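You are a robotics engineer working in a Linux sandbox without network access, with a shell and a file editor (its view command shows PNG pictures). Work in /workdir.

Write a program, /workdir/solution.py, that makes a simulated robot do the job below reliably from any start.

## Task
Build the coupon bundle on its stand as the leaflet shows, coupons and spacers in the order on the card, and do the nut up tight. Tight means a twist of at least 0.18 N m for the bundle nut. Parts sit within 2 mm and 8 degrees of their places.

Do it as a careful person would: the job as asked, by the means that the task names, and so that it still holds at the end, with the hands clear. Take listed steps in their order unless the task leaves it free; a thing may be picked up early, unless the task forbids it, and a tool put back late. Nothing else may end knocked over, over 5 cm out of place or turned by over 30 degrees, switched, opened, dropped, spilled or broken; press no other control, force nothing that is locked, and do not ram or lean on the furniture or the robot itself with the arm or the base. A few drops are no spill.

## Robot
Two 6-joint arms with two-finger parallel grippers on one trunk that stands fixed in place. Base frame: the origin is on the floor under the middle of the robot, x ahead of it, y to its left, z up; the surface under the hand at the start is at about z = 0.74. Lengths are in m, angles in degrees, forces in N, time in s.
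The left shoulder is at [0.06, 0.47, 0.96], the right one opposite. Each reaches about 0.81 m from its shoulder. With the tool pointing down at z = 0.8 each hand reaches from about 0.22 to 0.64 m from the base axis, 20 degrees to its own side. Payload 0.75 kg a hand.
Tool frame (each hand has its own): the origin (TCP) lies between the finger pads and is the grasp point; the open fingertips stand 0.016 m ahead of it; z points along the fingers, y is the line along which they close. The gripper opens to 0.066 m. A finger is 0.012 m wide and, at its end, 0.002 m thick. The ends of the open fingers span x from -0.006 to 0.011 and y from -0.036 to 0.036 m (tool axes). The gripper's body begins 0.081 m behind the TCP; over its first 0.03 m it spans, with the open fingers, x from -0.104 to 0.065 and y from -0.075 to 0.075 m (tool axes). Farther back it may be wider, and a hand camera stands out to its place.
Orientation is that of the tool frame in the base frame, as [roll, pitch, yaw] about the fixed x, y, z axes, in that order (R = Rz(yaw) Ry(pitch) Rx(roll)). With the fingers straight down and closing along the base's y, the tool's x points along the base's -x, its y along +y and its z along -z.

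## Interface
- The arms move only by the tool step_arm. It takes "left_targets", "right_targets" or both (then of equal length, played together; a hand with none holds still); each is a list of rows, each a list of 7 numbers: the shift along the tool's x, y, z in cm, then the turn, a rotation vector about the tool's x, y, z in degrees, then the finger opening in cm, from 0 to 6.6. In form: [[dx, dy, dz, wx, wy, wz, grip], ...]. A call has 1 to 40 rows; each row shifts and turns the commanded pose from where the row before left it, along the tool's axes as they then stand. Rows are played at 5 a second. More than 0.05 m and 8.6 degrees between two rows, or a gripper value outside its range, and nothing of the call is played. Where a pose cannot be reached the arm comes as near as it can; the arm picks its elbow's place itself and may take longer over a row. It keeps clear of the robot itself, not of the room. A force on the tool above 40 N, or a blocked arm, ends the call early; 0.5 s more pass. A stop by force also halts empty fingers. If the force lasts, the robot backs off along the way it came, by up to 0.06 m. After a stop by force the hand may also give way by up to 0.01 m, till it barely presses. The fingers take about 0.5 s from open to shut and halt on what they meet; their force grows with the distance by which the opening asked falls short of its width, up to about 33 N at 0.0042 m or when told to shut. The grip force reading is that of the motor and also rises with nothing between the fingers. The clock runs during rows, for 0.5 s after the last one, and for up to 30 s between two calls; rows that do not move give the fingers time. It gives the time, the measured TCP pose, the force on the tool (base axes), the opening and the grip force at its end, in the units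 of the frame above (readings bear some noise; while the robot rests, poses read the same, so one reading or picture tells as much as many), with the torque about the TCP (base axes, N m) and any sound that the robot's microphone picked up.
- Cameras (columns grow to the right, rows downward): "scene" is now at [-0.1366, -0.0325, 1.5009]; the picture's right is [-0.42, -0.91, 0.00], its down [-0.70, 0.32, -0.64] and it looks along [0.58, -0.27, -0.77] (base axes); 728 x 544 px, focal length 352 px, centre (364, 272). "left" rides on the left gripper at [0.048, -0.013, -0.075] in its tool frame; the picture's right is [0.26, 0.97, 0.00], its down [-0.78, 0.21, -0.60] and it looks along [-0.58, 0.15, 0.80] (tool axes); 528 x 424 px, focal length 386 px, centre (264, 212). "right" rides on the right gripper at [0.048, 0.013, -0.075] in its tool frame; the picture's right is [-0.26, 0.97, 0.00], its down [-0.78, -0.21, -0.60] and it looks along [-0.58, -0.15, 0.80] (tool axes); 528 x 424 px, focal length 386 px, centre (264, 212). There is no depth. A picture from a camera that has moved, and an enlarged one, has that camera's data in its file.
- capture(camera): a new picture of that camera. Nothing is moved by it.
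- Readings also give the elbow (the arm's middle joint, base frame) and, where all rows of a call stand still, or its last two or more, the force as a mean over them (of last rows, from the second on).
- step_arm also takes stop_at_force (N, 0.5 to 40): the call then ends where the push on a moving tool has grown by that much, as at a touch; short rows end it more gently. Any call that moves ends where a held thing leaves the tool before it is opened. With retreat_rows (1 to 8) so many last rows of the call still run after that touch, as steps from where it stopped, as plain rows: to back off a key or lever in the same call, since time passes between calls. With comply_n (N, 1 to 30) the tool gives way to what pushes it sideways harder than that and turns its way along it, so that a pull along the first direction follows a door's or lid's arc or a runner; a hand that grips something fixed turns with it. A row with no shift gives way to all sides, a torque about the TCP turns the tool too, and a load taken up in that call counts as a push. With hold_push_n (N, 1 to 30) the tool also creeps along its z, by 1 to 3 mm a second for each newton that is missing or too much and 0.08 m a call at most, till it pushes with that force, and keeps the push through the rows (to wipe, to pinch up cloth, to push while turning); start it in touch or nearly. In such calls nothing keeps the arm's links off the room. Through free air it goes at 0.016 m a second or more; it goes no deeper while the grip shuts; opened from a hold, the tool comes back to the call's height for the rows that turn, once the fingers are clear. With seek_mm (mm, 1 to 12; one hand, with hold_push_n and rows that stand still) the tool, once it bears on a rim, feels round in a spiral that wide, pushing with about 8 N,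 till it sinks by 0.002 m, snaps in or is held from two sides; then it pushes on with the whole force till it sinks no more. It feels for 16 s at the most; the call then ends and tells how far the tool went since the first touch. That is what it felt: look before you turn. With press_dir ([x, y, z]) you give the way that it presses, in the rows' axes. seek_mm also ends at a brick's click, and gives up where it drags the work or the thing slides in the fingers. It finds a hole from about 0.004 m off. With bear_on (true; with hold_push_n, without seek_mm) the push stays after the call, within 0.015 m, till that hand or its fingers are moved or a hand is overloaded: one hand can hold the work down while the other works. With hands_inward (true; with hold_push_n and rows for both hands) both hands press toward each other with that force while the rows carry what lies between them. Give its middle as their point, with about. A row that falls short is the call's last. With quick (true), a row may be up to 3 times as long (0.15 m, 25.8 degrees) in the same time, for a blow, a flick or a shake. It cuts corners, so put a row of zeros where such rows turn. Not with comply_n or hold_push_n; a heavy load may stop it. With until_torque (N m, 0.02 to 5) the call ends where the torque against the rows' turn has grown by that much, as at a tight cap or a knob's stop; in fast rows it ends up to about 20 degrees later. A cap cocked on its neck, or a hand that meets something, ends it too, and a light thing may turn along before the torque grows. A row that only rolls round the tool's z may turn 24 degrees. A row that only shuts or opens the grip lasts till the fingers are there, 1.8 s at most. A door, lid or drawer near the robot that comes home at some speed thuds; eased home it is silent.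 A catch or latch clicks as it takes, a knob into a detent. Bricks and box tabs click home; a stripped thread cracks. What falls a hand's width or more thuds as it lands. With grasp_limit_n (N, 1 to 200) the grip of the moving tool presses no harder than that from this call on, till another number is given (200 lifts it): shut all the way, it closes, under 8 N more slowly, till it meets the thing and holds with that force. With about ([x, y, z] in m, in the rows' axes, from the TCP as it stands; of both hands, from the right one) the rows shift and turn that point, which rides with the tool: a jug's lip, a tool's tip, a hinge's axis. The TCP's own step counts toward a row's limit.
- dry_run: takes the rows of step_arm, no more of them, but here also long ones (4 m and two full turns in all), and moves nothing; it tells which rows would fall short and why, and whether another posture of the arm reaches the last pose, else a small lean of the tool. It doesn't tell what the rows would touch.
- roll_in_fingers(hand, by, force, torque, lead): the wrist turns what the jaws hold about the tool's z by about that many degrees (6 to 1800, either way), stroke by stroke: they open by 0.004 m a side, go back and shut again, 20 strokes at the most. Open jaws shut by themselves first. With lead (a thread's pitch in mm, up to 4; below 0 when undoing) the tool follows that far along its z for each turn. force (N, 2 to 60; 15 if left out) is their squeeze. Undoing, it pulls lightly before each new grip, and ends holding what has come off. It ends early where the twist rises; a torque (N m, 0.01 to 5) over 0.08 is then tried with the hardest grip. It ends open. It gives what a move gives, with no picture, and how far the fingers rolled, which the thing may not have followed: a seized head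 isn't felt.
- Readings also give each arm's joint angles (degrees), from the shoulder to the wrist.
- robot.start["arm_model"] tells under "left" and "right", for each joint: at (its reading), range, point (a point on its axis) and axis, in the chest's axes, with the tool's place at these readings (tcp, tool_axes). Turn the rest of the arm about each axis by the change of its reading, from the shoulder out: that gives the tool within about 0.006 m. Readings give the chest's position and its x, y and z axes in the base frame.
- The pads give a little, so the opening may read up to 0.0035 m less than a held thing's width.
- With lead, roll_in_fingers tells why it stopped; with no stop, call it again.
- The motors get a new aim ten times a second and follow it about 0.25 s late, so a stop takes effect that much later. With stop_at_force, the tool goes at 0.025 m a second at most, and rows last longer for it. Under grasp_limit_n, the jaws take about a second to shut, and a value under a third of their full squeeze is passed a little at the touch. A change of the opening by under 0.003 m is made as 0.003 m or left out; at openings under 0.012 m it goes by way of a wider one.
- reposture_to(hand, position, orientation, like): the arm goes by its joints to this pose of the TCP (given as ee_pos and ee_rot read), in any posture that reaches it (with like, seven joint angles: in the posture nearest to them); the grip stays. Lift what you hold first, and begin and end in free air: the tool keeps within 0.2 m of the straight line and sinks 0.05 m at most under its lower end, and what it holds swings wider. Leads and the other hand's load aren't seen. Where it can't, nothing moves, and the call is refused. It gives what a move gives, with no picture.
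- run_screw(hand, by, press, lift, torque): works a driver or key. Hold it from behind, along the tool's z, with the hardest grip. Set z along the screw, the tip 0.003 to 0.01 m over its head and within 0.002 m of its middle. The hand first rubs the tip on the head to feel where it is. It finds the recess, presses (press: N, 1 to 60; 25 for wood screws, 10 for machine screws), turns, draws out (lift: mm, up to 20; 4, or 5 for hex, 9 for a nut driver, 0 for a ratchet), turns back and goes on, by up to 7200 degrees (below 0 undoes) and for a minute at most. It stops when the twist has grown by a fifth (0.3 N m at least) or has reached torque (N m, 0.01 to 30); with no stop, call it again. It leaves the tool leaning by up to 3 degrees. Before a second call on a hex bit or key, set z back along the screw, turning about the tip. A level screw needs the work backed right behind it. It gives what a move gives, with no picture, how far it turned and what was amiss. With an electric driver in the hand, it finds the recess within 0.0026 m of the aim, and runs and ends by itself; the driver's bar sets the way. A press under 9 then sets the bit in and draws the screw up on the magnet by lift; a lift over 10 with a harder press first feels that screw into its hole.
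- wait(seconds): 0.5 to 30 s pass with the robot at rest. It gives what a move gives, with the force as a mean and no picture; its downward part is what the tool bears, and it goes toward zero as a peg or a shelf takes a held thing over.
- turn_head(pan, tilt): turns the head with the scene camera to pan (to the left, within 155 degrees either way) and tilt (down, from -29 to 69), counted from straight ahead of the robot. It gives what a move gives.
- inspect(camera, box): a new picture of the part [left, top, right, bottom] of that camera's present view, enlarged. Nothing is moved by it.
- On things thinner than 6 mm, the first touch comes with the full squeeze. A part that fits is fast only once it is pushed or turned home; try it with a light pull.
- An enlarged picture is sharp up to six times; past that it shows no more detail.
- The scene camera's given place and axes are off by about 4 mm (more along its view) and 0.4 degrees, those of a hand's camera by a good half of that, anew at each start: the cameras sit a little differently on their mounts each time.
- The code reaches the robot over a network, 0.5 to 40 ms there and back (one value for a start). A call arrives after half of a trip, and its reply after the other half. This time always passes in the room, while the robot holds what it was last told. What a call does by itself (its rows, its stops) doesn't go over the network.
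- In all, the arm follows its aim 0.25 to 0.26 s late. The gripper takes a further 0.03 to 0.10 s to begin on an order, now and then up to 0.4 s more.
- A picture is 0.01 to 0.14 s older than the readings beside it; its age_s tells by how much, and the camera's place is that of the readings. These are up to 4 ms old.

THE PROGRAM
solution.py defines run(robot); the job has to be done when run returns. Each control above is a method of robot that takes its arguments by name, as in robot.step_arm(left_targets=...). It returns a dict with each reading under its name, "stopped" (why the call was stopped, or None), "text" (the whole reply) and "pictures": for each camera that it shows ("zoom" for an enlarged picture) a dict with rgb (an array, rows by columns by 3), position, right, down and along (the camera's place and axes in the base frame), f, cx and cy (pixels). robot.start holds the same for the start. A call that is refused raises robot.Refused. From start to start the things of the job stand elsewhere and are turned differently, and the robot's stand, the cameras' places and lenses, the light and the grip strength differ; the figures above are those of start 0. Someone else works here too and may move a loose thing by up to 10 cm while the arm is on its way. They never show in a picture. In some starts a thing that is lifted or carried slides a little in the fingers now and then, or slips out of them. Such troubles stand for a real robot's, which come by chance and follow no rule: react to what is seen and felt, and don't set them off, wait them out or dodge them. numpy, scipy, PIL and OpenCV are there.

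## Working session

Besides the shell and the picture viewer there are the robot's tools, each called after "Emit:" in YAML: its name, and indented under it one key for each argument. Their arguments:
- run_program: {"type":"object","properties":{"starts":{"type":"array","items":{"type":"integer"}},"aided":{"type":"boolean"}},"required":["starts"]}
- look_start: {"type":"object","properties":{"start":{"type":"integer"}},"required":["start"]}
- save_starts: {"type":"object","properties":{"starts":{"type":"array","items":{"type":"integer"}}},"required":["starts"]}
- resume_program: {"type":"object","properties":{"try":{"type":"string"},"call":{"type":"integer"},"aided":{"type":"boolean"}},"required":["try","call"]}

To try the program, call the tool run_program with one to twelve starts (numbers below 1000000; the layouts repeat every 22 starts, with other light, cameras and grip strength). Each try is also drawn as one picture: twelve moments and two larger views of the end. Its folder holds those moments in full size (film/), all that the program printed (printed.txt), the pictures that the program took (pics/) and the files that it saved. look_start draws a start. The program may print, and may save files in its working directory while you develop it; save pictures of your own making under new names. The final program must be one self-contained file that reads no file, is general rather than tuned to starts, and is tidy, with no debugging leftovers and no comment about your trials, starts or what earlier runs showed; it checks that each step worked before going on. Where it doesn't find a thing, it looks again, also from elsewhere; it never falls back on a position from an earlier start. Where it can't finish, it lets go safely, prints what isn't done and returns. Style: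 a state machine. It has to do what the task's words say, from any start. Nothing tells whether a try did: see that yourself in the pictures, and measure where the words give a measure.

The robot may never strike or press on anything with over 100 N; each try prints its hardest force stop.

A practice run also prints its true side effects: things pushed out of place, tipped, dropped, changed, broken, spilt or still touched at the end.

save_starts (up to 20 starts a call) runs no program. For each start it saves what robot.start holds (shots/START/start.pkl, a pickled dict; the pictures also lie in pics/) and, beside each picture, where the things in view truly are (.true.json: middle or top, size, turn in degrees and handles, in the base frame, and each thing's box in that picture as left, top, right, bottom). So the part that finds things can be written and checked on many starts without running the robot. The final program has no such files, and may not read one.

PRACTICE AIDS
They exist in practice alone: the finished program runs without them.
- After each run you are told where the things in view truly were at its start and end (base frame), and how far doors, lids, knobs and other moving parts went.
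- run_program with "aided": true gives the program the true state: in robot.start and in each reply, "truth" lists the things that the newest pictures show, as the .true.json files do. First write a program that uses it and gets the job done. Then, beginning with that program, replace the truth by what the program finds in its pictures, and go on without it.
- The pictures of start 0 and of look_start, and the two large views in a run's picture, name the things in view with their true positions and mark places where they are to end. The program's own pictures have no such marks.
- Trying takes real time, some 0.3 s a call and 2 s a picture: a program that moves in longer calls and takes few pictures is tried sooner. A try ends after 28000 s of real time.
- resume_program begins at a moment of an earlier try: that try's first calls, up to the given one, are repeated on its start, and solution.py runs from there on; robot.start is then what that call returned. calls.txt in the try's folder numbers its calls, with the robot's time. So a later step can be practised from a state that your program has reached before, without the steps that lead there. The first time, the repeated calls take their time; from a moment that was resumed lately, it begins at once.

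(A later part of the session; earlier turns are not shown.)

```bash
cd /workdir; cat src/a_base.py src/b_shapes.py
```

```text
"""Builds the coupon bundle on its stand in the order on the card and tightens the nut.

The job is a state machine (class Job):

    getting ready   prepare -> read_order -> survey -> fetch_stand -> meet_stand
    each part       choose -> examine -> pick -> align -> thread -> lower -> check
                    (by way of look_around, make_room, relay or nudge where needed)
    the nut         choose -> examine -> pick -> align -> thread -> start_nut -> run_down -> tighten -> check_nut
    any setback     recover -> survey, or give_up after too many in a row

Things are found by their colour and then measured by fitting their shapes to the edges in the pictures.
"""

import collections
import contextlib
import copy
import functools
import itertools

import cv2
import numpy as np
from numpy.linalg import inv, norm
from scipy.ndimage import minimum_filter1d
from scipy.optimize import least_squares
from scipy.spatial import ConvexHull
from scipy.spatial.transform import Rotation

MM = 0.001
TABLE = 0.74
UP = np.array([0.0, 0.0, 1.0])


# ---------------------------------------------------------------- poses (4 x 4 matrices)

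def pose(rotation=np.eye(3), place=(0, 0, 0)):
    result = np.eye(4)
    result[:3, :3], result[:3, 3] = rotation, place
    return result


def shift(*place):
    return pose(place=np.ravel(place))


def turn(axis, degrees):
    return pose(Rotation.from_euler(axis, degrees, degrees=True).as_matrix())


def upright(x, y, z, yaw=0.0):
    return shift(x, y, z) @ turn('z', yaw)


def apply(frame, points):
    return np.asarray(points) @ frame[:3, :3].T + frame[:3, 3]


def yaw_of(frame):
    return np.degrees(np.arctan2(frame[1, 0], frame[0, 0]))


def tilt_of(frame):
    return np.degrees(np.arccos(np.clip(frame[2, 2], -1, 1)))


def is_askew(frame):
    """Whether a thing does not stand flat on the table."""
    return tilt_of(frame) > 3 or frame[2, 3] > TABLE + 4 * MM


def wrap(degrees, period=360):
    return (degrees + period / 2) % period - period / 2


def difference(goal, start):
    """The shift and the rotation vector that lead from one pose to the other, in outer axes."""
    rotation = Rotation.from_matrix(goal[:3, :3] @ start[:3, :3].T)
    return np.r_[goal[:3, 3] - start[:3, 3], rotation.as_rotvec()]


def moved(start, step):
    """The reverse of difference."""
    return pose(Rotation.from_rotvec(step[3:]).as_matrix() @ start[:3, :3], start[:3, 3] + step[:3])


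def apart(first, second):
    """The level distance between two poses."""
    return norm(first[:2, 3] - second[:2, 3])


# ---------------------------------------------------------------- shapes (given in mm)

def circle(radius, z, x=0.0, y=0.0, count=32):
    angles = np.arange(count) * 2 * np.pi / count
    return np.c_[x + radius * np.cos(angles), y + radius * np.sin(angles), np.full(count, z)] * MM


def rectangle(length, width, z, rounding=0.0):
    angles = np.linspace(0, np.pi / 2, 6 if rounding else 1)
    quarter = np.c_[np.cos(angles), np.sin(angles)] * rounding + [length / 2 - rounding, width / 2 - rounding]
    half = np.vstack([quarter, quarter[::-1] * [-1, 1]])
    return np.c_[np.vstack([half, -half]), np.full(2 * len(half), z)] * MM


def both_faces(loops, height):
    """Some loops of a thing's upper face, and the same on its lower one."""
    return loops + [loop * [1, -1, -1] + height * MM * UP for loop in loops]


def facing(loop):
    """Up or down: the way from which a level loop is seen to run anticlockwise."""
    (x, y, _), (u, v, _) = loop[1] - loop[0], loop[2] - loop[1]
    return UP * np.sign(x * v - y * u)


def along(corners, eye, spacing):
    """Points on a loop, spaced as the eye sees it and closer in bends, and its direction at each."""
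    sides = np.roll(corners, -1, axis=0) - corners
    rays = (corners - eye) / norm(corners - eye, axis=1)[:, None]
    shares = norm(np.cross(sides, rays), axis=1) / spacing + 0.7
    ends = np.cumsum(shares)
    at = np.arange(0.5, ends[-1])
    side = np.searchsorted(ends, at)
    points = corners[side] + sides[side] * (1 - (ends[side] - at) / shares[side])[:, None]
    return points, sides[side] / norm(sides[side], axis=1)[:, None]


class Solid:
    """The convex body round some loops of corners, perhaps with a bore along its z axis."""

    def __init__(self, *loops, bore=0.0):
        self.corners = np.vstack(loops)
        self.hull = ConvexHull(self.corners)
        self.faces = np.unique(self.hull.equations.round(7), axis=0)
        self.bore = bore * MM

    def hides(self, points, eye, margin):
        rays = eye - points
        rate = rays @ self.faces[:, :3].T + 1e-12
        crossing = (margin - points @ self.faces[:, :3].T - self.faces[:, 3]) / rate
        enter = np.where(rate < 0, crossing, 0).max(1).clip(0, None)
        leave = np.where(rate > 0, crossing, 1).min(1).clip(None, 1)
        widest = np.maximum(*(norm((points + at[:, None] * rays)[:, :2], axis=1) for at in (enter, leave)))
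        return (enter < leave) & (widest > self.bore - margin)

    def distance(self, points):
        return (points @ self.faces[:, :3].T + self.faces[:, 3]).max(1)

    def skeleton(self):
        """Points spread along the body's edges."""
        ends = self.corners[self.hull.simplices]
        sides = zip(ends.reshape(-1, 3), np.roll(ends, 1, axis=1).reshape(-1, 3))
        points = np.vstack([np.linspace(a, b, int(norm(b - a) / (4 * MM)) + 2) for a, b in sides])
        return points[np.unique(np.round(points / (2.5 * MM)), axis=0, return_index=True)[1]]

    def silhouette(self, eye):
        rays = self.corners - eye
        flat = rays @ np.linalg.svd(rays.mean(0)[None])[2].T
        return self.corners[cv2.convexHull((1000 * flat[:, 1:] / flat[:, :1]).astype(np.float32), returnPoints=False)[:, 0]]


class Shape:
    """Solids, with the rims and hole rims that show as edges inside their silhouettes. Upper ones run anticlockwise."""

    def __init__(self, solids, spacing, rims=(), holes=()):
        self.solids, self.spacing, self.rims, self.holes = solids, spacing * MM, list(rims), list(holes)
        self.corners = np.vstack([solid.corners for solid in solids])
        self.height = self.corners[:, 2].max()
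        self.radius = norm(self.corners[:, :2], axis=1).max()

    def skeleton(self):
        return np.vstack([solid.skeleton() for solid in self.solids])

    def hides(self, points, eye, margin):
        return np.any([solid.hides(points, eye, margin) for solid in self.solids], axis=0)

    def distance(self, points):
        return np.min([solid.distance(points) for solid in self.solids], axis=0)

    def edges(self, eye):
        """Points on the edges that the eye sees, and the edges' directions."""
        holes = [loop for loop in self.holes if facing(loop) @ (eye - loop[0]) > 0.15 * norm(eye - loop[0])]
        lines = [along(loop, eye, self.spacing) for loop in [solid.silhouette(eye) for solid in self.solids] + holes]
        for loop in (loop for loop in self.rims if facing(loop) @ (eye - loop[0]) > 0):
            points, directions = along(loop, eye, self.spacing)
            near = (np.cross(directions, facing(loop)) * (eye - points)).sum(1) > 0.2 * norm(eye - points, axis=1)
            lines.append((points[near], directions[near]))
        points, directions = (np.vstack(column) for column in zip(*lines))
        seen = ~self.hides(points, eye, -0.1 * MM)
        return points[seen], directions[seen]


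def box(x, y, z):
    return Solid(np.array(list(itertools.product(x, y, z))) * MM)


def plate(length, width, height, rounding):
    top = rectangle(length, width, height, rounding)
    body = Solid(rectangle(length, width, 0, rounding), top, bore=4.4)
    return Shape([body], 1.0, both_faces([top], height), both_faces([circle(4.4, height), circle(3.7, height - 0.7)], height))


def spacer():
    rims = both_faces([circle(7.5, 7.4), circle(6.9, 8)], 8)
    return Shape([Solid(*rims, bore=4.4)], 0.47, rims, both_faces([circle(4.4, 8), circle(3.7, 7.3)], 8))


def nut():
    """A knurled disc with a hub under it."""
    disc, hub = [circle(13.05, 13), circle(12.05, 14), circle(13.05, 3)[::-1]], circle(9, 0)[::-1]
    holes = [circle(3.35, 14), circle(4.1, 0)[::-1], circle(3.35, 0.75)[::-1]]
    return Shape([Solid(*disc, bore=3.35), Solid(hub, circle(9, 3), bore=3.35)], 0.8, disc + [hub], holes)


def fingers(opening, corners):
    return [Solid((np.array(corners) * MM + [0, opening / 2, 0]) * [1, side, 1]) for side in (1, -1)]


TIP = [(8.4, -0.08, 16), (8.4, 1.6, 16), (-1.5, -0.08, 16), (-1.5, 1.6, 16)]


def fingertips(opening):
    """The ends of the fingers, as exactly as the hand camera shows them."""
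    return Shape(fingers(opening, TIP + [(14.55, 15.47, -15), (-12.65, 3.02, -15), (13.5, 4, -15), (-7, 9.5, -15)]), 0.5)


@functools.lru_cache(None)
def gripper(millimetres):
    """The room that the gripper and its camera take up at an opening."""
    middle = [(30, 3, -45), (30, 29, -45), (-25, 3, -45), (-25, 25, -45)]
    root = [(28, -3, -80), (28, 30, -80), (-23, -3, -80), (-23, 30, -80)]
    bracket = [(x, y, z) for x, z in ((-30, -100), (-107, -97), (-115, -122), (-72, -143), (-30, -138)) for y in (-26, 26)]
    rail, camera, wrist = box((-24, 34), (-76, 76), (-102, -79)), box((30, 66), (-27, 27), (-98, -73)), box((-45, 45), (-45, 45), (-230, -100))
    body = [rail, camera, wrist, Solid(np.array(bracket) * MM)]
    return Shape(fingers(millimetres * MM, TIP + middle) + fingers(millimetres * MM, middle + root) + body, 2.0)


def bare_stand():
    """The origin lies on the table under the middle of the foot, and y points to the two guide rods."""
    rim = rectangle(83.7, 55.6, 17.2)
    foot = Solid(rectangle(83.7, 55.6, 2), rim, rectangle(82.1, 54, 18))
    sleeve = Solid(circle(3.5, 18), circle(3.5, 100.6))
    thread = Solid(circle(3, 99), circle(3, 114.6), circle(1.9, 116.3))
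    rods = [Solid(circle(2.5, 18, x, 15.7), circle(2.5, 100.6, x, 15.7), circle(0.7, 102.5, x, 15.7)) for x in (-20, 20)]
    return Shape([foot, sleeve, thread] + rods, 2.0, [rim], [circle(1.9, 116.3)])


STAND, FOOT, SLEEVE = bare_stand(), 18 * MM, 100.6 * MM
COUPON = plate(50.8, 25.4, 3, 1.4)
END_PLATE = plate(58, 25.4, 4, 4.5)
SPACER, NUT = spacer(), nut()
BOARD = Shape([box((-90, 90), (-50, 50), (0, 6))], 4.0)
RACK = Shape([box((-92, 92), (-76, 76), (0, 6))] + [box((-88, 88), (y - 1.5, y + 1.5), (6, 14)) for y in (-56, -24, 24, 56)], 4.0)
TRAY, RIBS = BOARD.height, RACK.height
PLINTH = Shape([box((-100, 178), (-600, 600), (0, 96))], 4.0)


@functools.lru_cache(None)
def loaded_stand(parts):
    """The stand with these shapes stacked on it."""
    solids, rims, height = list(STAND.solids), list(STAND.rims), FOOT
    for part in parts:
        solids += [Solid(solid.corners + height * UP) for solid in part.solids]
        rims += [rim + height * UP for rim in part.rims]
        height += part.height
    return Shape(solids, 1.5, rims, STAND.holes)


def clearance(shape, frame, obstacles):
    """The least distance, up to 5 cm, from a shape to some (shape, pose) pairs."""
    least = 0.05
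    for other, place in obstacles:
        for first, second, between in ((shape, other, inv(frame) @ place), (other, shape, inv(place) @ frame)):
            points = apply(between, second.skeleton)
            points = points[((points > first.corners.min(0) - least) & (points < first.corners.max(0) + least)).all(1)]
            if len(points):
                least = min(least, first.distance(points).min())
    return least
```

```bash
cd /workdir; cat src/c_vision.py; cat src/e_chain.py
```

```text
# ---------------------------------------------------------------- fitting shapes to pictures

class View:
    """A picture, with its camera's pose and the (shape, pose) pairs known to stand in the way."""

    def __init__(self, picture, camera=None, blockers=()):
        if camera is None:
            camera = camera_pose(picture)
        self.camera, self.eye, self.blockers = camera, camera[:3, 3], list(blockers)
        self.focal, self.centre = picture['f'], np.array([picture['cx'], picture['cy']]) - 0.5
        self.rgb = np.asarray(picture['rgb'])
        self.size = np.array(self.rgb.shape[1::-1])
        self.image = cv2.GaussianBlur(np.log(self.rgb.astype(np.float32) + 12), (0, 0), 0.7)
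        self.edge_maps = None

    def within(self, frame):
        """The same view in the axes of another frame."""
        view, back = copy.copy(self), inv(frame)
        view.camera, view.eye = back @ self.camera, apply(back, self.eye)
        view.blockers = [(shape, back @ place) for shape, place in self.blockers]
        return view

    def local(self, points):
        return (np.asarray(points) - self.eye) @ self.camera[:3, :3]

    def pixels(self, points):
        local = self.local(points)
        return self.centre + self.focal * local[..., :2] / np.maximum(local[..., 2:], MM)

    def at_height(self, pixels, z):
        flat = (np.asarray(pixels) - self.centre) / self.focal
        rays = flat @ self.camera[:3, :2].T + self.camera[:3, 2]
        return self.eye + rays * (z - self.eye[2]) / rays[..., 2:]

    def scale(self, point):
        """Pixels per metre at a point."""
        return self.focal / max(self.local(point)[2], MM)

    def inside(self, pixels, border=3):
        return ((pixels > border) & (pixels < self.size - 1 - border)).all(-1)

    def free(self, points):
        free = np.ones(len(points), bool)
        for shape, frame in self.blockers:
            back = inv(frame)
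            free &= ~shape.hides(apply(back, points), apply(back, self.eye), 0.5 * MM)
        return free

    def sample(self, pixels):
        grid = pixels.reshape(len(pixels), -1, 2).astype(np.float32)
        values = cv2.remap(self.image, grid, None, cv2.INTER_LINEAR, borderMode=cv2.BORDER_REPLICATE)
        return values.reshape(*pixels.shape[:-1], 3)

    def edges(self, shape, frame):
        """The shape's visible edge points in space and in the picture, with their normals there."""
        points, directions = shape.edges(apply(inv(frame), self.eye))
        points = apply(frame, points)
        pixels = self.pixels(points)
        tangents = self.pixels(points + 0.1 * MM * directions @ frame[:3, :3].T) - pixels
        normals = tangents[:, ::-1] * [-1, 1] / (norm(tangents, axis=1)[:, None] + 1e-9)
        seen = self.inside(pixels) & self.free(points)
        return points[seen], pixels[seen], normals[seen]

    def match(self, pixels, normals, reach):
        """How far along its normal the likeliest edge lies from each pixel, and how clear it is."""
        steps = np.arange(-reach - 1, reach + 1.01, 0.5)
        tangents = normals[:, ::-1] * [-1, 1]
        across = pixels[:, None] + steps[:, None] * normals[:, None]
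        profile = np.mean([self.sample(across + k * tangents[:, None]) for k in (-2, -1, 0, 1, 2)], axis=0)
        slope, steps = norm(profile[:, 2:] - profile[:, :-2], axis=2), steps[2:-2]
        before, here, after = slope[:, :-2], slope[:, 1:-1], slope[:, 2:]
        merit = ((here >= after) & (here > before)) * here / (here + 0.06) * np.exp(-0.5 * (steps / reach) ** 2)
        rows, best = np.arange(len(pixels)), merit.argmax(1)
        before, here, after = before[rows, best], here[rows, best], after[rows, best]
        offsets = steps[best] + 0.25 * (before - after) / np.minimum(before - 2 * here + after, -1e-6)
        return offsets.clip(-reach - 1, reach + 1), (merit.max(1) > 0) * here ** 2 / (here ** 2 + 0.04 ** 2)

    def edge_map(self, sector):
        """How clearly an edge of one of 12 directions passes near each pixel, at half size."""
        if self.edge_maps is None:
            dx, dy = (cv2.Sobel(self.image, -1, k, 1 - k, scale=1 / 8) for k in (1, 0))
            slopes = [norm(dx * np.cos(a) + dy * np.sin(a), axis=2) for a in np.arange(12) * np.pi / 12]
            self.edge_maps = []
            for k in range(12):
                clear = np.maximum(slopes[k] - 2 * slopes[k - 6], 0) / (slopes[k] + 0.025)
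                spread = cv2.dilate(clear.astype(np.float32), np.ones((3, 3)))
                self.edge_maps.append(cv2.GaussianBlur(spread, (0, 0), 0.8)[::2, ::2])
        return self.edge_maps[sector]


def camera_pose(picture):
    axes = np.array([picture['right'], picture['down'], picture['along']]).T
    return pose(Rotation.from_matrix(axes).as_matrix(), picture['position'])


class Fit:
    """A shape's pose, the share of its edges that the pictures bear out, and the pose's covariance."""

    def __init__(self, frame, score=0.0, count=0, covariance=None):
        self.pose, self.score, self.count, self.covariance = frame, score, count, covariance
        self.support = score * count


def refine(views, shape, start, spread, reaches=(5, 3, 2, 1.5, 1.5), prior=None):
    """Fits a pose to the edges near it. spread is its doubt beforehand: x, y, z in mm, turns in degrees."""
    stiffness = np.diag(1 / (np.array(spread) * np.repeat([MM, np.pi / 180], 3)) ** 2)
    prior, frame = start if prior is None else prior, start
    for reach in reaches:
        slopes, offsets, clearness = [], [], []
        for view in views:
            points, pixels, normals = view.edges(shape, frame)
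            if len(points) < 8:
                continue
            offset, clear = view.match(pixels, normals, reach)
            local = view.local(points)
            slope = np.c_[normals, -(normals * local[:, :2]).sum(1) / local[:, 2]] * view.focal / local[:, 2:]
            slope = slope @ view.camera[:3, :3].T
            slopes.append(np.c_[slope, np.cross(points - frame[:3, 3], slope)])
            offsets.append(offset)
            clearness.append(clear)
        if not slopes:
            return Fit(frame)
        slopes, offsets, clearness = np.vstack(slopes), np.concatenate(offsets), np.concatenate(clearness)
        step = np.zeros(6)
        for width in (reach, reach / 2, reach / 3, reach / 3):
            weights = clearness / (1 + ((offsets - slopes @ step) / width) ** 2) ** 2 / max(1.0, reach / 2) ** 2
            covariance = inv(slopes.T @ (slopes * weights[:, None]) + stiffness)
            step = covariance @ (slopes.T @ (weights * offsets) + stiffness @ difference(prior, frame))
        frame = moved(frame, step)
    score = np.mean(clearness * np.exp(-0.5 * ((offsets - slopes @ step) / 0.6) ** 2))
    return Fit(frame, score, len(offsets), covariance)


def polish(views, shape, fit, spread, prior=None):
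    """Tries the fit again from both sides of the direction in which it is least sure."""
    units = np.repeat([1, shape.radius], 3)
    weak = np.linalg.eigh(fit.covariance * np.outer(units, units))[1][:, -1] / units
    points = views[0].edges(shape, fit.pose)[0]
    nudged = apply(moved(fit.pose, 1e-4 * weak) @ inv(fit.pose), points)
    weak *= 1e-4 / norm(views[0].pixels(nudged) - views[0].pixels(points), axis=1).max()
    prior = fit.pose if prior is None else prior
    tries = [refine(views, shape, moved(fit.pose, k * weak), spread, (3, 2, 1.5, 1.5), prior) for k in (-12, -8, -4, 4, 8, 12)]
    return max([fit] + tries, key=lambda entry: entry.score)


def search(view, shape, guesses, radius, most):
    """Slides each guessed pose over the picture by up to radius and gives the best places found."""
    found = []
    for guess in guesses:
        blockers, view.blockers = view.blockers, []
        _, pixels, normals = view.edges(shape, guess)
        view.blockers = blockers
        if len(pixels) < 8:
            continue
        reach = int(radius * view.scale(guess[:3, 3]) / 2) + 1
        sectors = np.round(np.arctan2(normals[:, 1], normals[:, 0]) * 12 / np.pi).astype(int) % 12
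        total = np.zeros((2 * reach + 1, 2 * reach + 1), np.float32)
        for (u, v), sector in zip(np.round(pixels / 2).astype(int), sectors):
            left, top = max(reach - u, 0), max(reach - v, 0)
            patch = view.edge_map(sector)[v - reach + top:v + reach + 1, u - reach + left:u + reach + 1]
            total[top:top + len(patch), left:left + patch.shape[1]] += patch
        rows, columns = np.nonzero(total == cv2.dilate(total, np.ones((7, 7))))
        for k in np.argsort(-total[rows, columns])[:most]:
            place = view.at_height(view.pixels(guess[:3, 3]) + 2 * (np.array([columns[k], rows[k]]) - reach), guess[2, 3])
            found.append((total[rows[k], columns[k]] / len(pixels), pose(guess[:3, :3], place)))
    return [frame for _, frame in sorted(found, key=lambda entry: -entry[0])[:most]]


def locate(view, shape, guesses, radius, spread, most=3):
    """The best fit within radius of any of the guessed poses."""
    fits = [refine([view], shape, frame, spread, reaches)
            for frame in search(view, shape, guesses, radius, most) for reaches in ((12, 8, 5, 3, 2, 1.5), (5, 4, 3, 2, 1.5, 1.5))]
    best = max(fits, key=lambda fit: fit.score, default=Fit(guesses[0]))
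    return polish([view], shape, best, spread) if best.count else best


def window(view, points):
    """The box in a view's picture, of the picture's own proportions, that holds these points."""
    pixels = view.pixels(points).clip(0, view.size)
    half = view.size / 2 * np.clip((np.ptp(pixels, axis=0) / view.size).max(), 1 / 6, 1)
    middle = ((pixels.min(0) + pixels.max(0)) / 2).clip(half, view.size - half)
    return [int(round(value)) for value in np.r_[middle - half, middle + half]]


def surroundings(shape, frame, margin):
    """Points that enclose a shape with a margin."""
    return (apply(frame, shape.corners)[:, None] + margin * np.vstack([np.eye(3), -np.eye(3)])).reshape(-1, 3)


# ---------------------------------------------------------------- arms

MOVING_JOINTS = [0, 1, 3, 4, 5, 6]
DOWN = turn('y', 180)
WIDE = 0.066


class Chain:
    """An arm's six moving joints, as the robot describes them at the start."""

    def __init__(self, model, chest):
        column = lambda name: np.array(model[name], float)[MOVING_JOINTS]
        self.at, self.limits, self.points = np.radians(column('at')), np.radians(column('range')), column('point') + chest
        self.axes = column('axis') / norm(column('axis'), axis=1)[:, None]
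        self.skews = np.array([np.cross(np.eye(3), axis) for axis in self.axes])
        self.tool = pose(Rotation.from_matrix(np.transpose(model['tool_axes'])).as_matrix(), np.add(model['tcp'], chest))
        self.shoulder = self.points[1]
        self.wrist = apply(inv(self.tool), self.points[4])

    @property
    def handedness(self):
        """1 if the last joint counts round the tool's z, -1 if against it."""
        return np.sign(self.axes[5] @ self.tool[:3, 2])

    def forward(self, joints):
        """The tool's pose and its derivative by the joints."""
        angles = (joints - self.at)[:, None, None]
        rotations = np.eye(3) + np.sin(angles) * self.skews + (1 - np.cos(angles)) * self.skews @ self.skews
        frame, axes, points = np.eye(4), [], []
        for rotation, axis, point in zip(rotations, self.axes, self.points):
            axes.append(frame[:3, :3] @ axis)
            points.append(apply(frame, point))
            frame = frame @ pose(rotation, point - rotation @ point)
        frame = frame @ self.tool
        return frame, np.hstack([np.cross(axes, frame[:3, 3] - np.array(points)), axes]).T

    def solve(self, goal, joints):
        for _ in range(25):
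            frame, slopes = self.forward(joints)
            error = difference(goal, frame)
            if np.abs(error).max() < 1e-6:
                break
            step = np.linalg.solve(slopes.T @ slopes + 1e-6 * np.eye(6), slopes.T @ error)
            joints = joints + step * min(1, 0.4 / np.abs(step).max())
        return joints

    def inverse(self, goal):
        """The joints for a pose, with the elbow up."""
        outward = apply(goal, self.wrist) - self.shoulder
        sense, bearing = self.axes[0, 2], np.degrees(np.arctan2(outward[1], outward[0]))
        waist, roll = np.radians([sense * bearing, sense * wrap(bearing - yaw_of(goal @ DOWN))])
        joints = self.solve(goal, np.array([waist, 0.4, 1.2, 0, 1.4, roll]))
        return np.r_[joints[:5], wrap(joints[5], 2 * np.pi)]

    def posture(self, goal):
        """The joints for a pose and how much they have to spare: 1 is ample, and below 0 the pose is out of reach."""
        stretch = norm(apply(goal, self.wrist) - self.shoulder)
        if not 0.2 < stretch < 0.598:
            return None, -1.0
        joints = self.inverse(goal)
        if np.abs(difference(goal, self.forward(joints)[0])).max() > 1e-4:
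            return None, -1.0
        room = (np.ptp(self.limits, axis=1) / 2 - np.abs(joints - self.limits.mean(1))) / [0.15, 0.03, 0.15, 0.15, 0.15, 0.15]
        return joints, min(*room, (0.598 - stretch) / 0.006, joints[2] / 0.25, joints[4] / 0.2)
```

```bash
cd /workdir; sed -n 1,330p src/h_job.py
```

```text
# ---------------------------------------------------------------- the job

SEEN = 0.5
STAND_MASS, PART_MASS = 0.64, 0.017
MOST_SETBACKS = 12
TROUBLES = (Setback, ValueError, cv2.error)   # the last two come from fits to pictures that show too little
THREAD_START, PITCH = 107 * MM, 1 * MM   # the height at which the nut meets the thread, and its advance in a turn
STROKE, NUT_OPENING = 300, 36 * MM
SNUG, TIGHT = 0.15, 0.29                 # N m beyond the twist of the freely running nut; the task asks for 0.18


class Job:
    """A state machine: each state is a method that returns the next one, or raises a Setback."""

    def __init__(self, robot):
        self.link = Link(robot)
        self.arms = [Arm(self.link, side) for side in ('left', 'right')]
        self.layout = Layout()
        self.setbacks = []            # since a part was last put on the stand
        self.planner = Planner(self.arms, self.layout, self.setbacks)
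        self.order = None
        self.bias = np.zeros(2)       # from where the head's camera shows things to where the hands find them
        self.stand_shown = None       # where the head's camera shows the stand, till it is moved
        self.places = []              # all places at which the stand has stood
        self.ready = False            # whether the stand is between the arms and both have seen it there
        self.part = self.grasp = None
        self.held = None              # the pose in the tool of what was gripped, till it is let go
        self.missed = []              # places at which a hand did not find a part
        self.nut_height = None        # how high the nut is, once it is on the stud
        self.free_twists = [0.05]     # what the wrist reads while the nut runs freely
        self.tight = False
        self.attempts = self.pushes = 0

    def run(self):
        state = self.prepare
        while state:
            try:
                state = state()
            except TROUBLES as setback:
                self.setbacks.append(setback)
                state = self.recover if len(self.setbacks) <= MOST_SETBACKS else self.give_up

    @property
    def arm(self):
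        return self.grasp.arm

    @property
    def to_come(self):
        return (self.order + ['nut'])[len(self.layout.stack):]

    @property
    def wanted(self):
        return self.to_come[0]

    @property
    def may_stay(self):
        """Whether the stand can stay where it is. With parts on it, it is carried only as a last resort, with the nut never."""
        x, y, _ = self.layout.stand[:3, 3]
        well_placed = 0.235 < x < 0.35 and abs(y) < 0.075 and abs(wrap(yaw_of(self.layout.stand) + 90)) < 12
        if is_askew(self.places[-1]):
            return False
        return well_placed or self.nut_height is not None or bool(self.layout.stack or self.pushes) and len(self.setbacks) < 6

    # ------------------------------------------------ moving

    def park(self, but=None):
        for arm in self.arms:
            if arm is not but and apart(arm.pose, arm.rest) > 0.05:
                arm.opening = WIDE
                arm.travel(arm.rest, self.layout.obstacles(), speed=0.22)

    def above(self, height):
        """The tool's pose that holds the part on the stud's axis, at a height over the stand's underside."""
        return self.layout.stand @ shift(0, 0, height) @ inv(self.held)

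    def held_height(self):
        return (self.arm.pose @ self.held)[2, 3] - self.layout.stand[2, 3]

    def withdraw(self, arm):
        """Takes a hand straight up, if it is near the stud till it is over that."""
        tool, height = arm.pose, TABLE + (0.06 if self.held is None else 0.045)
        if self.layout.stand is not None and apart(tool, self.layout.stand) < 0.1:
            height = TABLE + STAND.height + 0.04
        if tool[2, 3] < height:
            arm.line(arm.within_reach(shift(0, 0, height - tool[2, 3]) @ tool), 0.07, free=False)

    def let_go(self, opening):
        self.held = None
        self.arm.lead.load = 0.0
        self.arm.set_fingers(opening)
        self.withdraw(self.arm)

    def put_down(self, tool):
        """Sets the held part down with the tool at a pose, or as near above it as the table allows."""
        arm, part = self.arm, self.part
        corners = np.vstack([gripper(round(arm.width / MM)).corners, apply(self.held, part.shape.corners)])
        tool = shift(0, 0, max(TABLE - apply(tool, corners)[:, 2].min(), 0) + 0.5 * MM) @ tool
        arm.travel(arm.within_reach(shift(0, 0, 0.02) @ tool), self.layout.obstacles() + self.layout.trays, (part.shape, self.held))
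        arm.line(tool, 0.03)
        arm.settle(tool, (5 * MM, 1.5 * MM), tries=1)
        part.pose, part.examined = upright(*(tool @ self.held)[:3, 3], yaw_of(tool @ self.held)), False
        self.layout.parts.append(part)
        self.part = None
        self.let_go(self.grasp.opening)

    def carry_stand(self, goal):
        """Swings the raised stand to a place and sets it down."""
        arm, tool = self.arm, goal @ inv(self.held)
        arm.trace(arm.arc(arm.pose, arm.raised(tool, CARRY_HEIGHT)), 0.09)
        arm.line(shift(0, 0, 0.008) @ tool, 0.04)
        arm.line(shift(0, 0, -2 * MM) @ tool, 0.015)
        arm.lead.load = 0.0
        arm.line(tool, 0.02, free=False)
        self.layout.stand = upright(*(arm.pose @ self.held)[:2, 3], TABLE, yaw_of(arm.pose @ self.held))
        self.places.append(self.layout.stand)
        self.stand_shown, self.ready = None, False
        self.let_go(self.grasp.opening)
        arm.set_fingers(WIDE)

    def pass_sleeve(self, height):
        """Lowers the held part to a height, if it can. Where the sleeve's top edge catches it, it tries again a little aside."""
        arm, outward = self.arm, turn('z', self.arm.bearing(self.layout.stand))
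        for attempt, aim in enumerate(((-0.5, 0, 0), (-1.5, 0, 0), (-0.8, 1.2, 0), (-0.8, -1.2, 0), (0.8, 0, 0))):
            aside = shift(apply(outward, aim) * MM)
            if attempt:
                arm.line(aside @ self.above(SLEEVE + 4 * MM), 0.025, free=False)
            arm.line(aside @ self.above(height), 0.025, free=False)
            if self.held_height() < height + 3.3 * MM:
                return True
        arm.line(self.above(SLEEVE + MM), 0.025, free=False)
        return False

    def nut_tool(self, yaw):
        """The tool's pose round the nut on the stud, with the fingertips clear of the guide rods."""
        return upright(*self.layout.stand[:2, 3], TABLE + self.nut_height + 6 * MM, yaw) @ DOWN @ shift(0, 0, -16 * MM)

    def grip_nut(self, wrist_angle):
        """Takes a fresh hold of the nut on the stud, with the wrist turned back to an angle."""
        arm, stand = self.arm, self.layout.stand
        arm.set_fingers(NUT_OPENING)
        arm.settle(self.nut_tool(yaw_of(arm.pose @ DOWN)), (2.5 * MM, 2 * MM), tries=2)
        arm.roll(wrist_angle - arm.wrist_angle)
        nut = stand @ shift(0, 0, self.nut_height)
        view = arm.look(surroundings(NUT, nut, 9 * MM))
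        fit = locate(view, NUT, [nut], 8 * MM, (5, 5, 0.5, 1, 1, 1))
        if fit.score < 0.4:
            raise Setback('the nut is not between the fingers')
        top = apply(fit.pose, NUT.height * UP)
        self.layout.stand = upright(*view.at_height(view.pixels(top), TABLE + self.nut_height + NUT.height)[:2], stand[2, 3], yaw_of(stand))
        arm.settle(self.nut_tool(yaw_of(arm.pose @ DOWN)), (1.2 * MM, 1.5 * MM))
        arm.set_fingers(0)
        if not 22 * MM < arm.width < 27 * MM:
            raise Setback('the nut was missed')

    # ------------------------------------------------ looking

    def correct_bias(self):
        if self.stand_shown is not None:
            offset = self.layout.stand[:2, 3] - self.stand_shown - self.bias
            self.bias += offset
            self.layout.slide(offset)

    def viewpoints(self, arm, target, height, ways):
        """Brings a hand's camera to look at a point from each of some (yaw, lean) in turn."""
        self.park(but=arm)
        for yaw, lean in ways:
            goal = viewpoint(target, arm.bearing(shift(target)) + yaw, lean, height)
            if strain(arm, [goal]) < STRAINED and self.layout.has_room(goal, WIDE, 0.02, None):
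                arm.opening = WIDE
                arm.travel(goal, self.layout.obstacles())
                yield goal

    def find_stand(self, view, shape, doubt):
        """Fits the stand, allowing for a doubt of some millimetres in its place."""
        guess = self.layout.stand
        if doubt <= 8:
            return locate(view, shape, [guess], doubt * MM, (10, 10, 3, 1, 1, 5))
        steps = (-doubt / 7, 0, doubt / 7)
        guesses = [guess @ shift(0, 0, 2 * z * MM) @ turn('xyz', (a, b, c)) for a, b, c, z in itertools.product(steps, repeat=4)]
        return locate(view, shape, guesses, doubt * MM, (10, 10, 10, 3, 3, 5), 6)

    def sight_stand(self, arm, count):
        """Looks at the stand from several sides, which also shows how the arm's joints are off."""
        layout, seen = self.layout, 0
        ways = ((0, 10), (65, 10), (110, 0), (-65, 10), (0, 30), (-110, 0), (30, 22), (-30, 22), (0, 20), (20, 36), (-20, 36))
        for _ in self.viewpoints(arm, layout.stand[:3, 3] + 0.06 * UP, 0.11, ways):
            doubt = (28, 16, 10)[min(seen, 2)]
            fit = self.find_stand(arm.look(surroundings(STAND, layout.stand, doubt * MM)), layout.bundle, doubt)
            if fit.score > SEEN:
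                arm.sightings.append((arm.joints - arm.offsets, inv(arm.pose) @ fit.pose, len(self.places) - 1))
                layout.stand = calibrate_joints(self.arms, self.places)
                seen += 1
            if seen == count:
                break
        if seen < 2:
            raise Setback('the stand is not where it was seen')
        self.correct_bias()

    def find_part(self):
        """Fits the chosen part, first as lying level, then as lying upside down, leaning on something or on its side."""
        part, shape, radius = self.part, self.part.shape, (16 + 6 * self.misses(self.part)) * MM
        view = self.arm.look(surroundings(shape, part.pose, radius + MM), [(self.layout.bundle, self.layout.stand)])
        level = [upright(*part.pose[:2, 3], TABLE + height, yaw_of(part.pose)) for height in (0, TRAY if part.round else RIBS)]
        fit = locate(view, shape, [part.pose] if part.examined else level, radius, (10, 10, 3, 1.5, 1.5, 5), 4)
        if shape is NUT and not part.examined:
            heads = [frame @ shift(0, 0, shape.height) @ turn('x', 180) for frame in level]
            fit = max(fit, locate(view, shape, heads, radius, (10, 10, 3, 1.5, 1.5, 5), 4), key=lambda entry: entry.score)
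        if fit.score < 0.62 and not part.examined:
            tilts, middle = ((20, 40, 60, 90), TABLE + shape.radius) if part.round else ((10, 22), TABLE + RIBS)
            tilts += (140, 160) * (shape is NUT)
            tilted = [upright(*part.pose[:2, 3], middle, yaw_of(part.pose) + way) @ turn('x', tilt) @ turn('z', -way) @ shift(0, 0, -shape.height / 2)
                      for tilt in tilts for way in range(0, 360, 20 if part.round else 45)]
            other = locate(view, shape, tilted, radius, (10, 10, 4, 12, 12, 8), 8)
            fit = other if other.score > fit.score + 0.08 and other.support > fit.support else fit
        if fit.score < 0.45 or apply(fit.pose, shape.corners)[:, 2].min() < TABLE - 6 * MM:
            self.missed.append(part.pose.copy())
            raise Setback(f'the {part.name} is not where it was seen')
        if tilt_of(fit.pose) < 6:
            return upright(*fit.pose[:3, 3], yaw_of(fit.pose))
        if part.round and not part.examined:
            return fit.pose @ turn('z', np.degrees(np.arctan2(-fit.pose[2, 0], fit.pose[2, 1])))
        return fit.pose

    def fit_held(self, view, swings=(0, -10, 10), slides=(0,)):
        """Fits the part in the fingers, near some angles by which it may have swung and millimetres by which it may have slid up."""
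        middle = shift(apply(self.held, self.part.shape.height / 2 * UP))
        guesses = [shift(0, 0, -slide * MM) @ middle @ turn('y', swing) @ inv(middle) @ self.held for swing in swings for slide in slides]
        return locate(view.within(self.arm.pose), self.part.shape, guesses, 6 * MM, (3, 0.4, 3, 1.5, 6, 1.5))

    def find_held(self):
        """Measures how the part lies in the fingers."""
        fit = self.fit_held(self.arm.look(surroundings(self.part.shape, self.arm.pose @ self.held, 7 * MM)))
        if fit.score < 0.4:
            raise Setback(f'the {self.part.name} is not seen in the fingers')
        self.held = fit.pose

    def confirm_threaded(self):
        """Looks before letting go: a part that swings in the fingers lets the stud pass beside its hole."""
        arm, stud = self.arm, (Shape(STAND.solids[1:3], 2), self.layout.stand)
        view = arm.look(surroundings(self.part.shape, arm.pose @ self.held, 9 * MM), [stud])
        level, swung = self.fit_held(view), self.fit_held(view, (-90, -65, -40, 40, 65, 90), (0, 6, 12))
        if swung.score > max(level.score + 0.1, SEEN) and 35 < tilt_of(arm.pose @ swung.pose) < 145:
            self.held = swung.pose
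            raise Setback(f'the {self.part.name} has swung off the stud')

    def find_on_stud(self, shape, heights):
        """The height at which a part is on the stud, looked for near some heights, or None."""
        arm, layout = self.arm, self.layout
        yaw = wrap(yaw_of(arm.pose @ DOWN) - arm.bearing(layout.stand)).clip(-100, 100)
        target, ways = layout.stand[:3, 3] + (heights[0] + 0.01) * UP, [(yaw, 15), (yaw / 3, 25), (-yaw / 2, 10)]
        for _ in self.viewpoints(arm, target, 0.14 - heights[0] / 2, ways):
            view = arm.look(surroundings(STAND, layout.stand, 8 * MM))
            stand = self.find_stand(view, loaded_stand(layout.shapes + (shape,)), 8)
            if stand.score > 0.45:
                layout.stand = under_tip(stand.pose)
            view.blockers.append((Shape(STAND.solids[1:], 2), stand.pose))
            fit = locate(view, shape, [stand.pose @ shift(0, 0, height) for height in heights], 2 * MM, (1, 1, 2, 2, 2, 4))
            eye, found = apply(inv(stand.pose), view.eye), inv(stand.pose) @ fit.pose
            ray = found[:3, 3] - eye
            nearest = eye - ray * (eye[:2] @ ray[:2]) / (ray[:2] @ ray[:2])
            if stand.score > 0.35 and fit.score > 0.45 and norm(nearest[:2]) < 1.8 * MM and norm(difference(found, np.eye(4))[3:]) < np.radians(8):
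                return nearest[2]
        return None

    def take_in(self, overview):
        """Notes the parts that the head's camera shows. Known ones stay only where it cannot see."""
        layout, back = self.layout, shift(*-self.bias, 0)
        hidden = overview.hidden([(layout.bundle, back @ layout.stand)])
        parts = overview.parts([(shape, back @ frame) for shape, frame in layout.trays], hidden)
        for part in parts:
            part.pose[:2, 3] += self.bias
        unseen = [part for part in layout.parts if not part.doubtful and hidden[overview.cell(apply(back, part.pose[:3, 3]))]]
        layout.parts = unseen + [part for part in parts if all(apart(part.pose, other.pose) > 0.015 for other in unseen)]

    def rename_surplus(self):
        """Where no part is surely the wanted one, it may be a doubtful part of a kind of which there are enough."""
        if all(part.doubtful for part in self.candidates()):
            sure = [part.name for part in self.layout.parts if not part.doubtful]
            for part in self.layout.parts:
                if part.doubtful and sure.count(part.name) >= self.to_come.count(part.name) and not self.misses(part):
                    part.name = self.wanted

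    def spot_wanted(self, arm):
        """Notes any new part of the wanted kind that a hand's camera shows."""
        layout = self.layout
        overview = Overview([arm.look(blockers=layout.firm(STAND))], whole=False)
        hidden = overview.hidden([(layout.bundle, layout.stand)] + [(part.shape, part.pose) for part in layout.parts if not part.doubtful])
        for part in overview.parts(layout.trays, hidden):
            known = [other for other in layout.parts if apart(other.pose, part.pose) < 0.015 and (other.doubtful or other.name == part.name)]
            news = all(other.doubtful and (not part.doubtful or other.name != part.name) for other in known)
            if part.name == self.wanted and news and layout.in_front(part.pose[:3, 3], 0):
                layout.parts = [other for other in layout.parts if other not in known] + [part]

    def misses(self, part):
        return sum(apart(part.pose, place) < 0.02 for place in self.missed)

    def candidates(self):
        """The parts of the wanted kind, the surest first."""
        parts = [part for part in self.layout.parts if part.name == self.wanted and self.misses(part) < 3]
        return sorted(parts, key=lambda part: (self.misses(part), part.doubtful, apart(part.pose, self.layout.stand)))

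    # ------------------------------------------------ states: getting ready

    def prepare(self):
        for arm in self.arms:
            arm.calibrate_camera()
        return self.read_order

    def read_order(self):
        self.park()
        for pan, tilt in ((-5, 43), (20, 35), (-25, 35)):
            self.link.call('turn_head', pan=pan, tilt=tilt)
            whole = View(self.link.picture('scene'))
            for y in (0.22, 0.45, -0.1, -0.45):
                corners = [(0.75, y + side, z) for side in (-0.37, 0.37) for z in (TABLE, TABLE + 0.28)]
                self.order = read_card(View(self.link.picture('scene', window(whole, corners))))
                if self.order:
                    return self.survey
        raise Setback('the card cannot be read')

    def survey(self):
        """Finds everything on the table with the head's camera."""
        layout = self.layout
        self.park()
        self.link.call('turn_head', pan=-5 + 3 * (len(self.setbacks) % 3), tilt=43)
        whole = View(self.link.picture('scene'))
        tiles = [[(x + a, y + b, TABLE) for a in (-0.17, 0.17) for b in (-0.18, 0.18)] for x in (0.36, 0.65) for y in (0.36, 0.02, -0.32, -0.62)]
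        overview = Overview([View(self.link.picture('scene', window(whole, tile))) for tile in tiles], whole=True)
```

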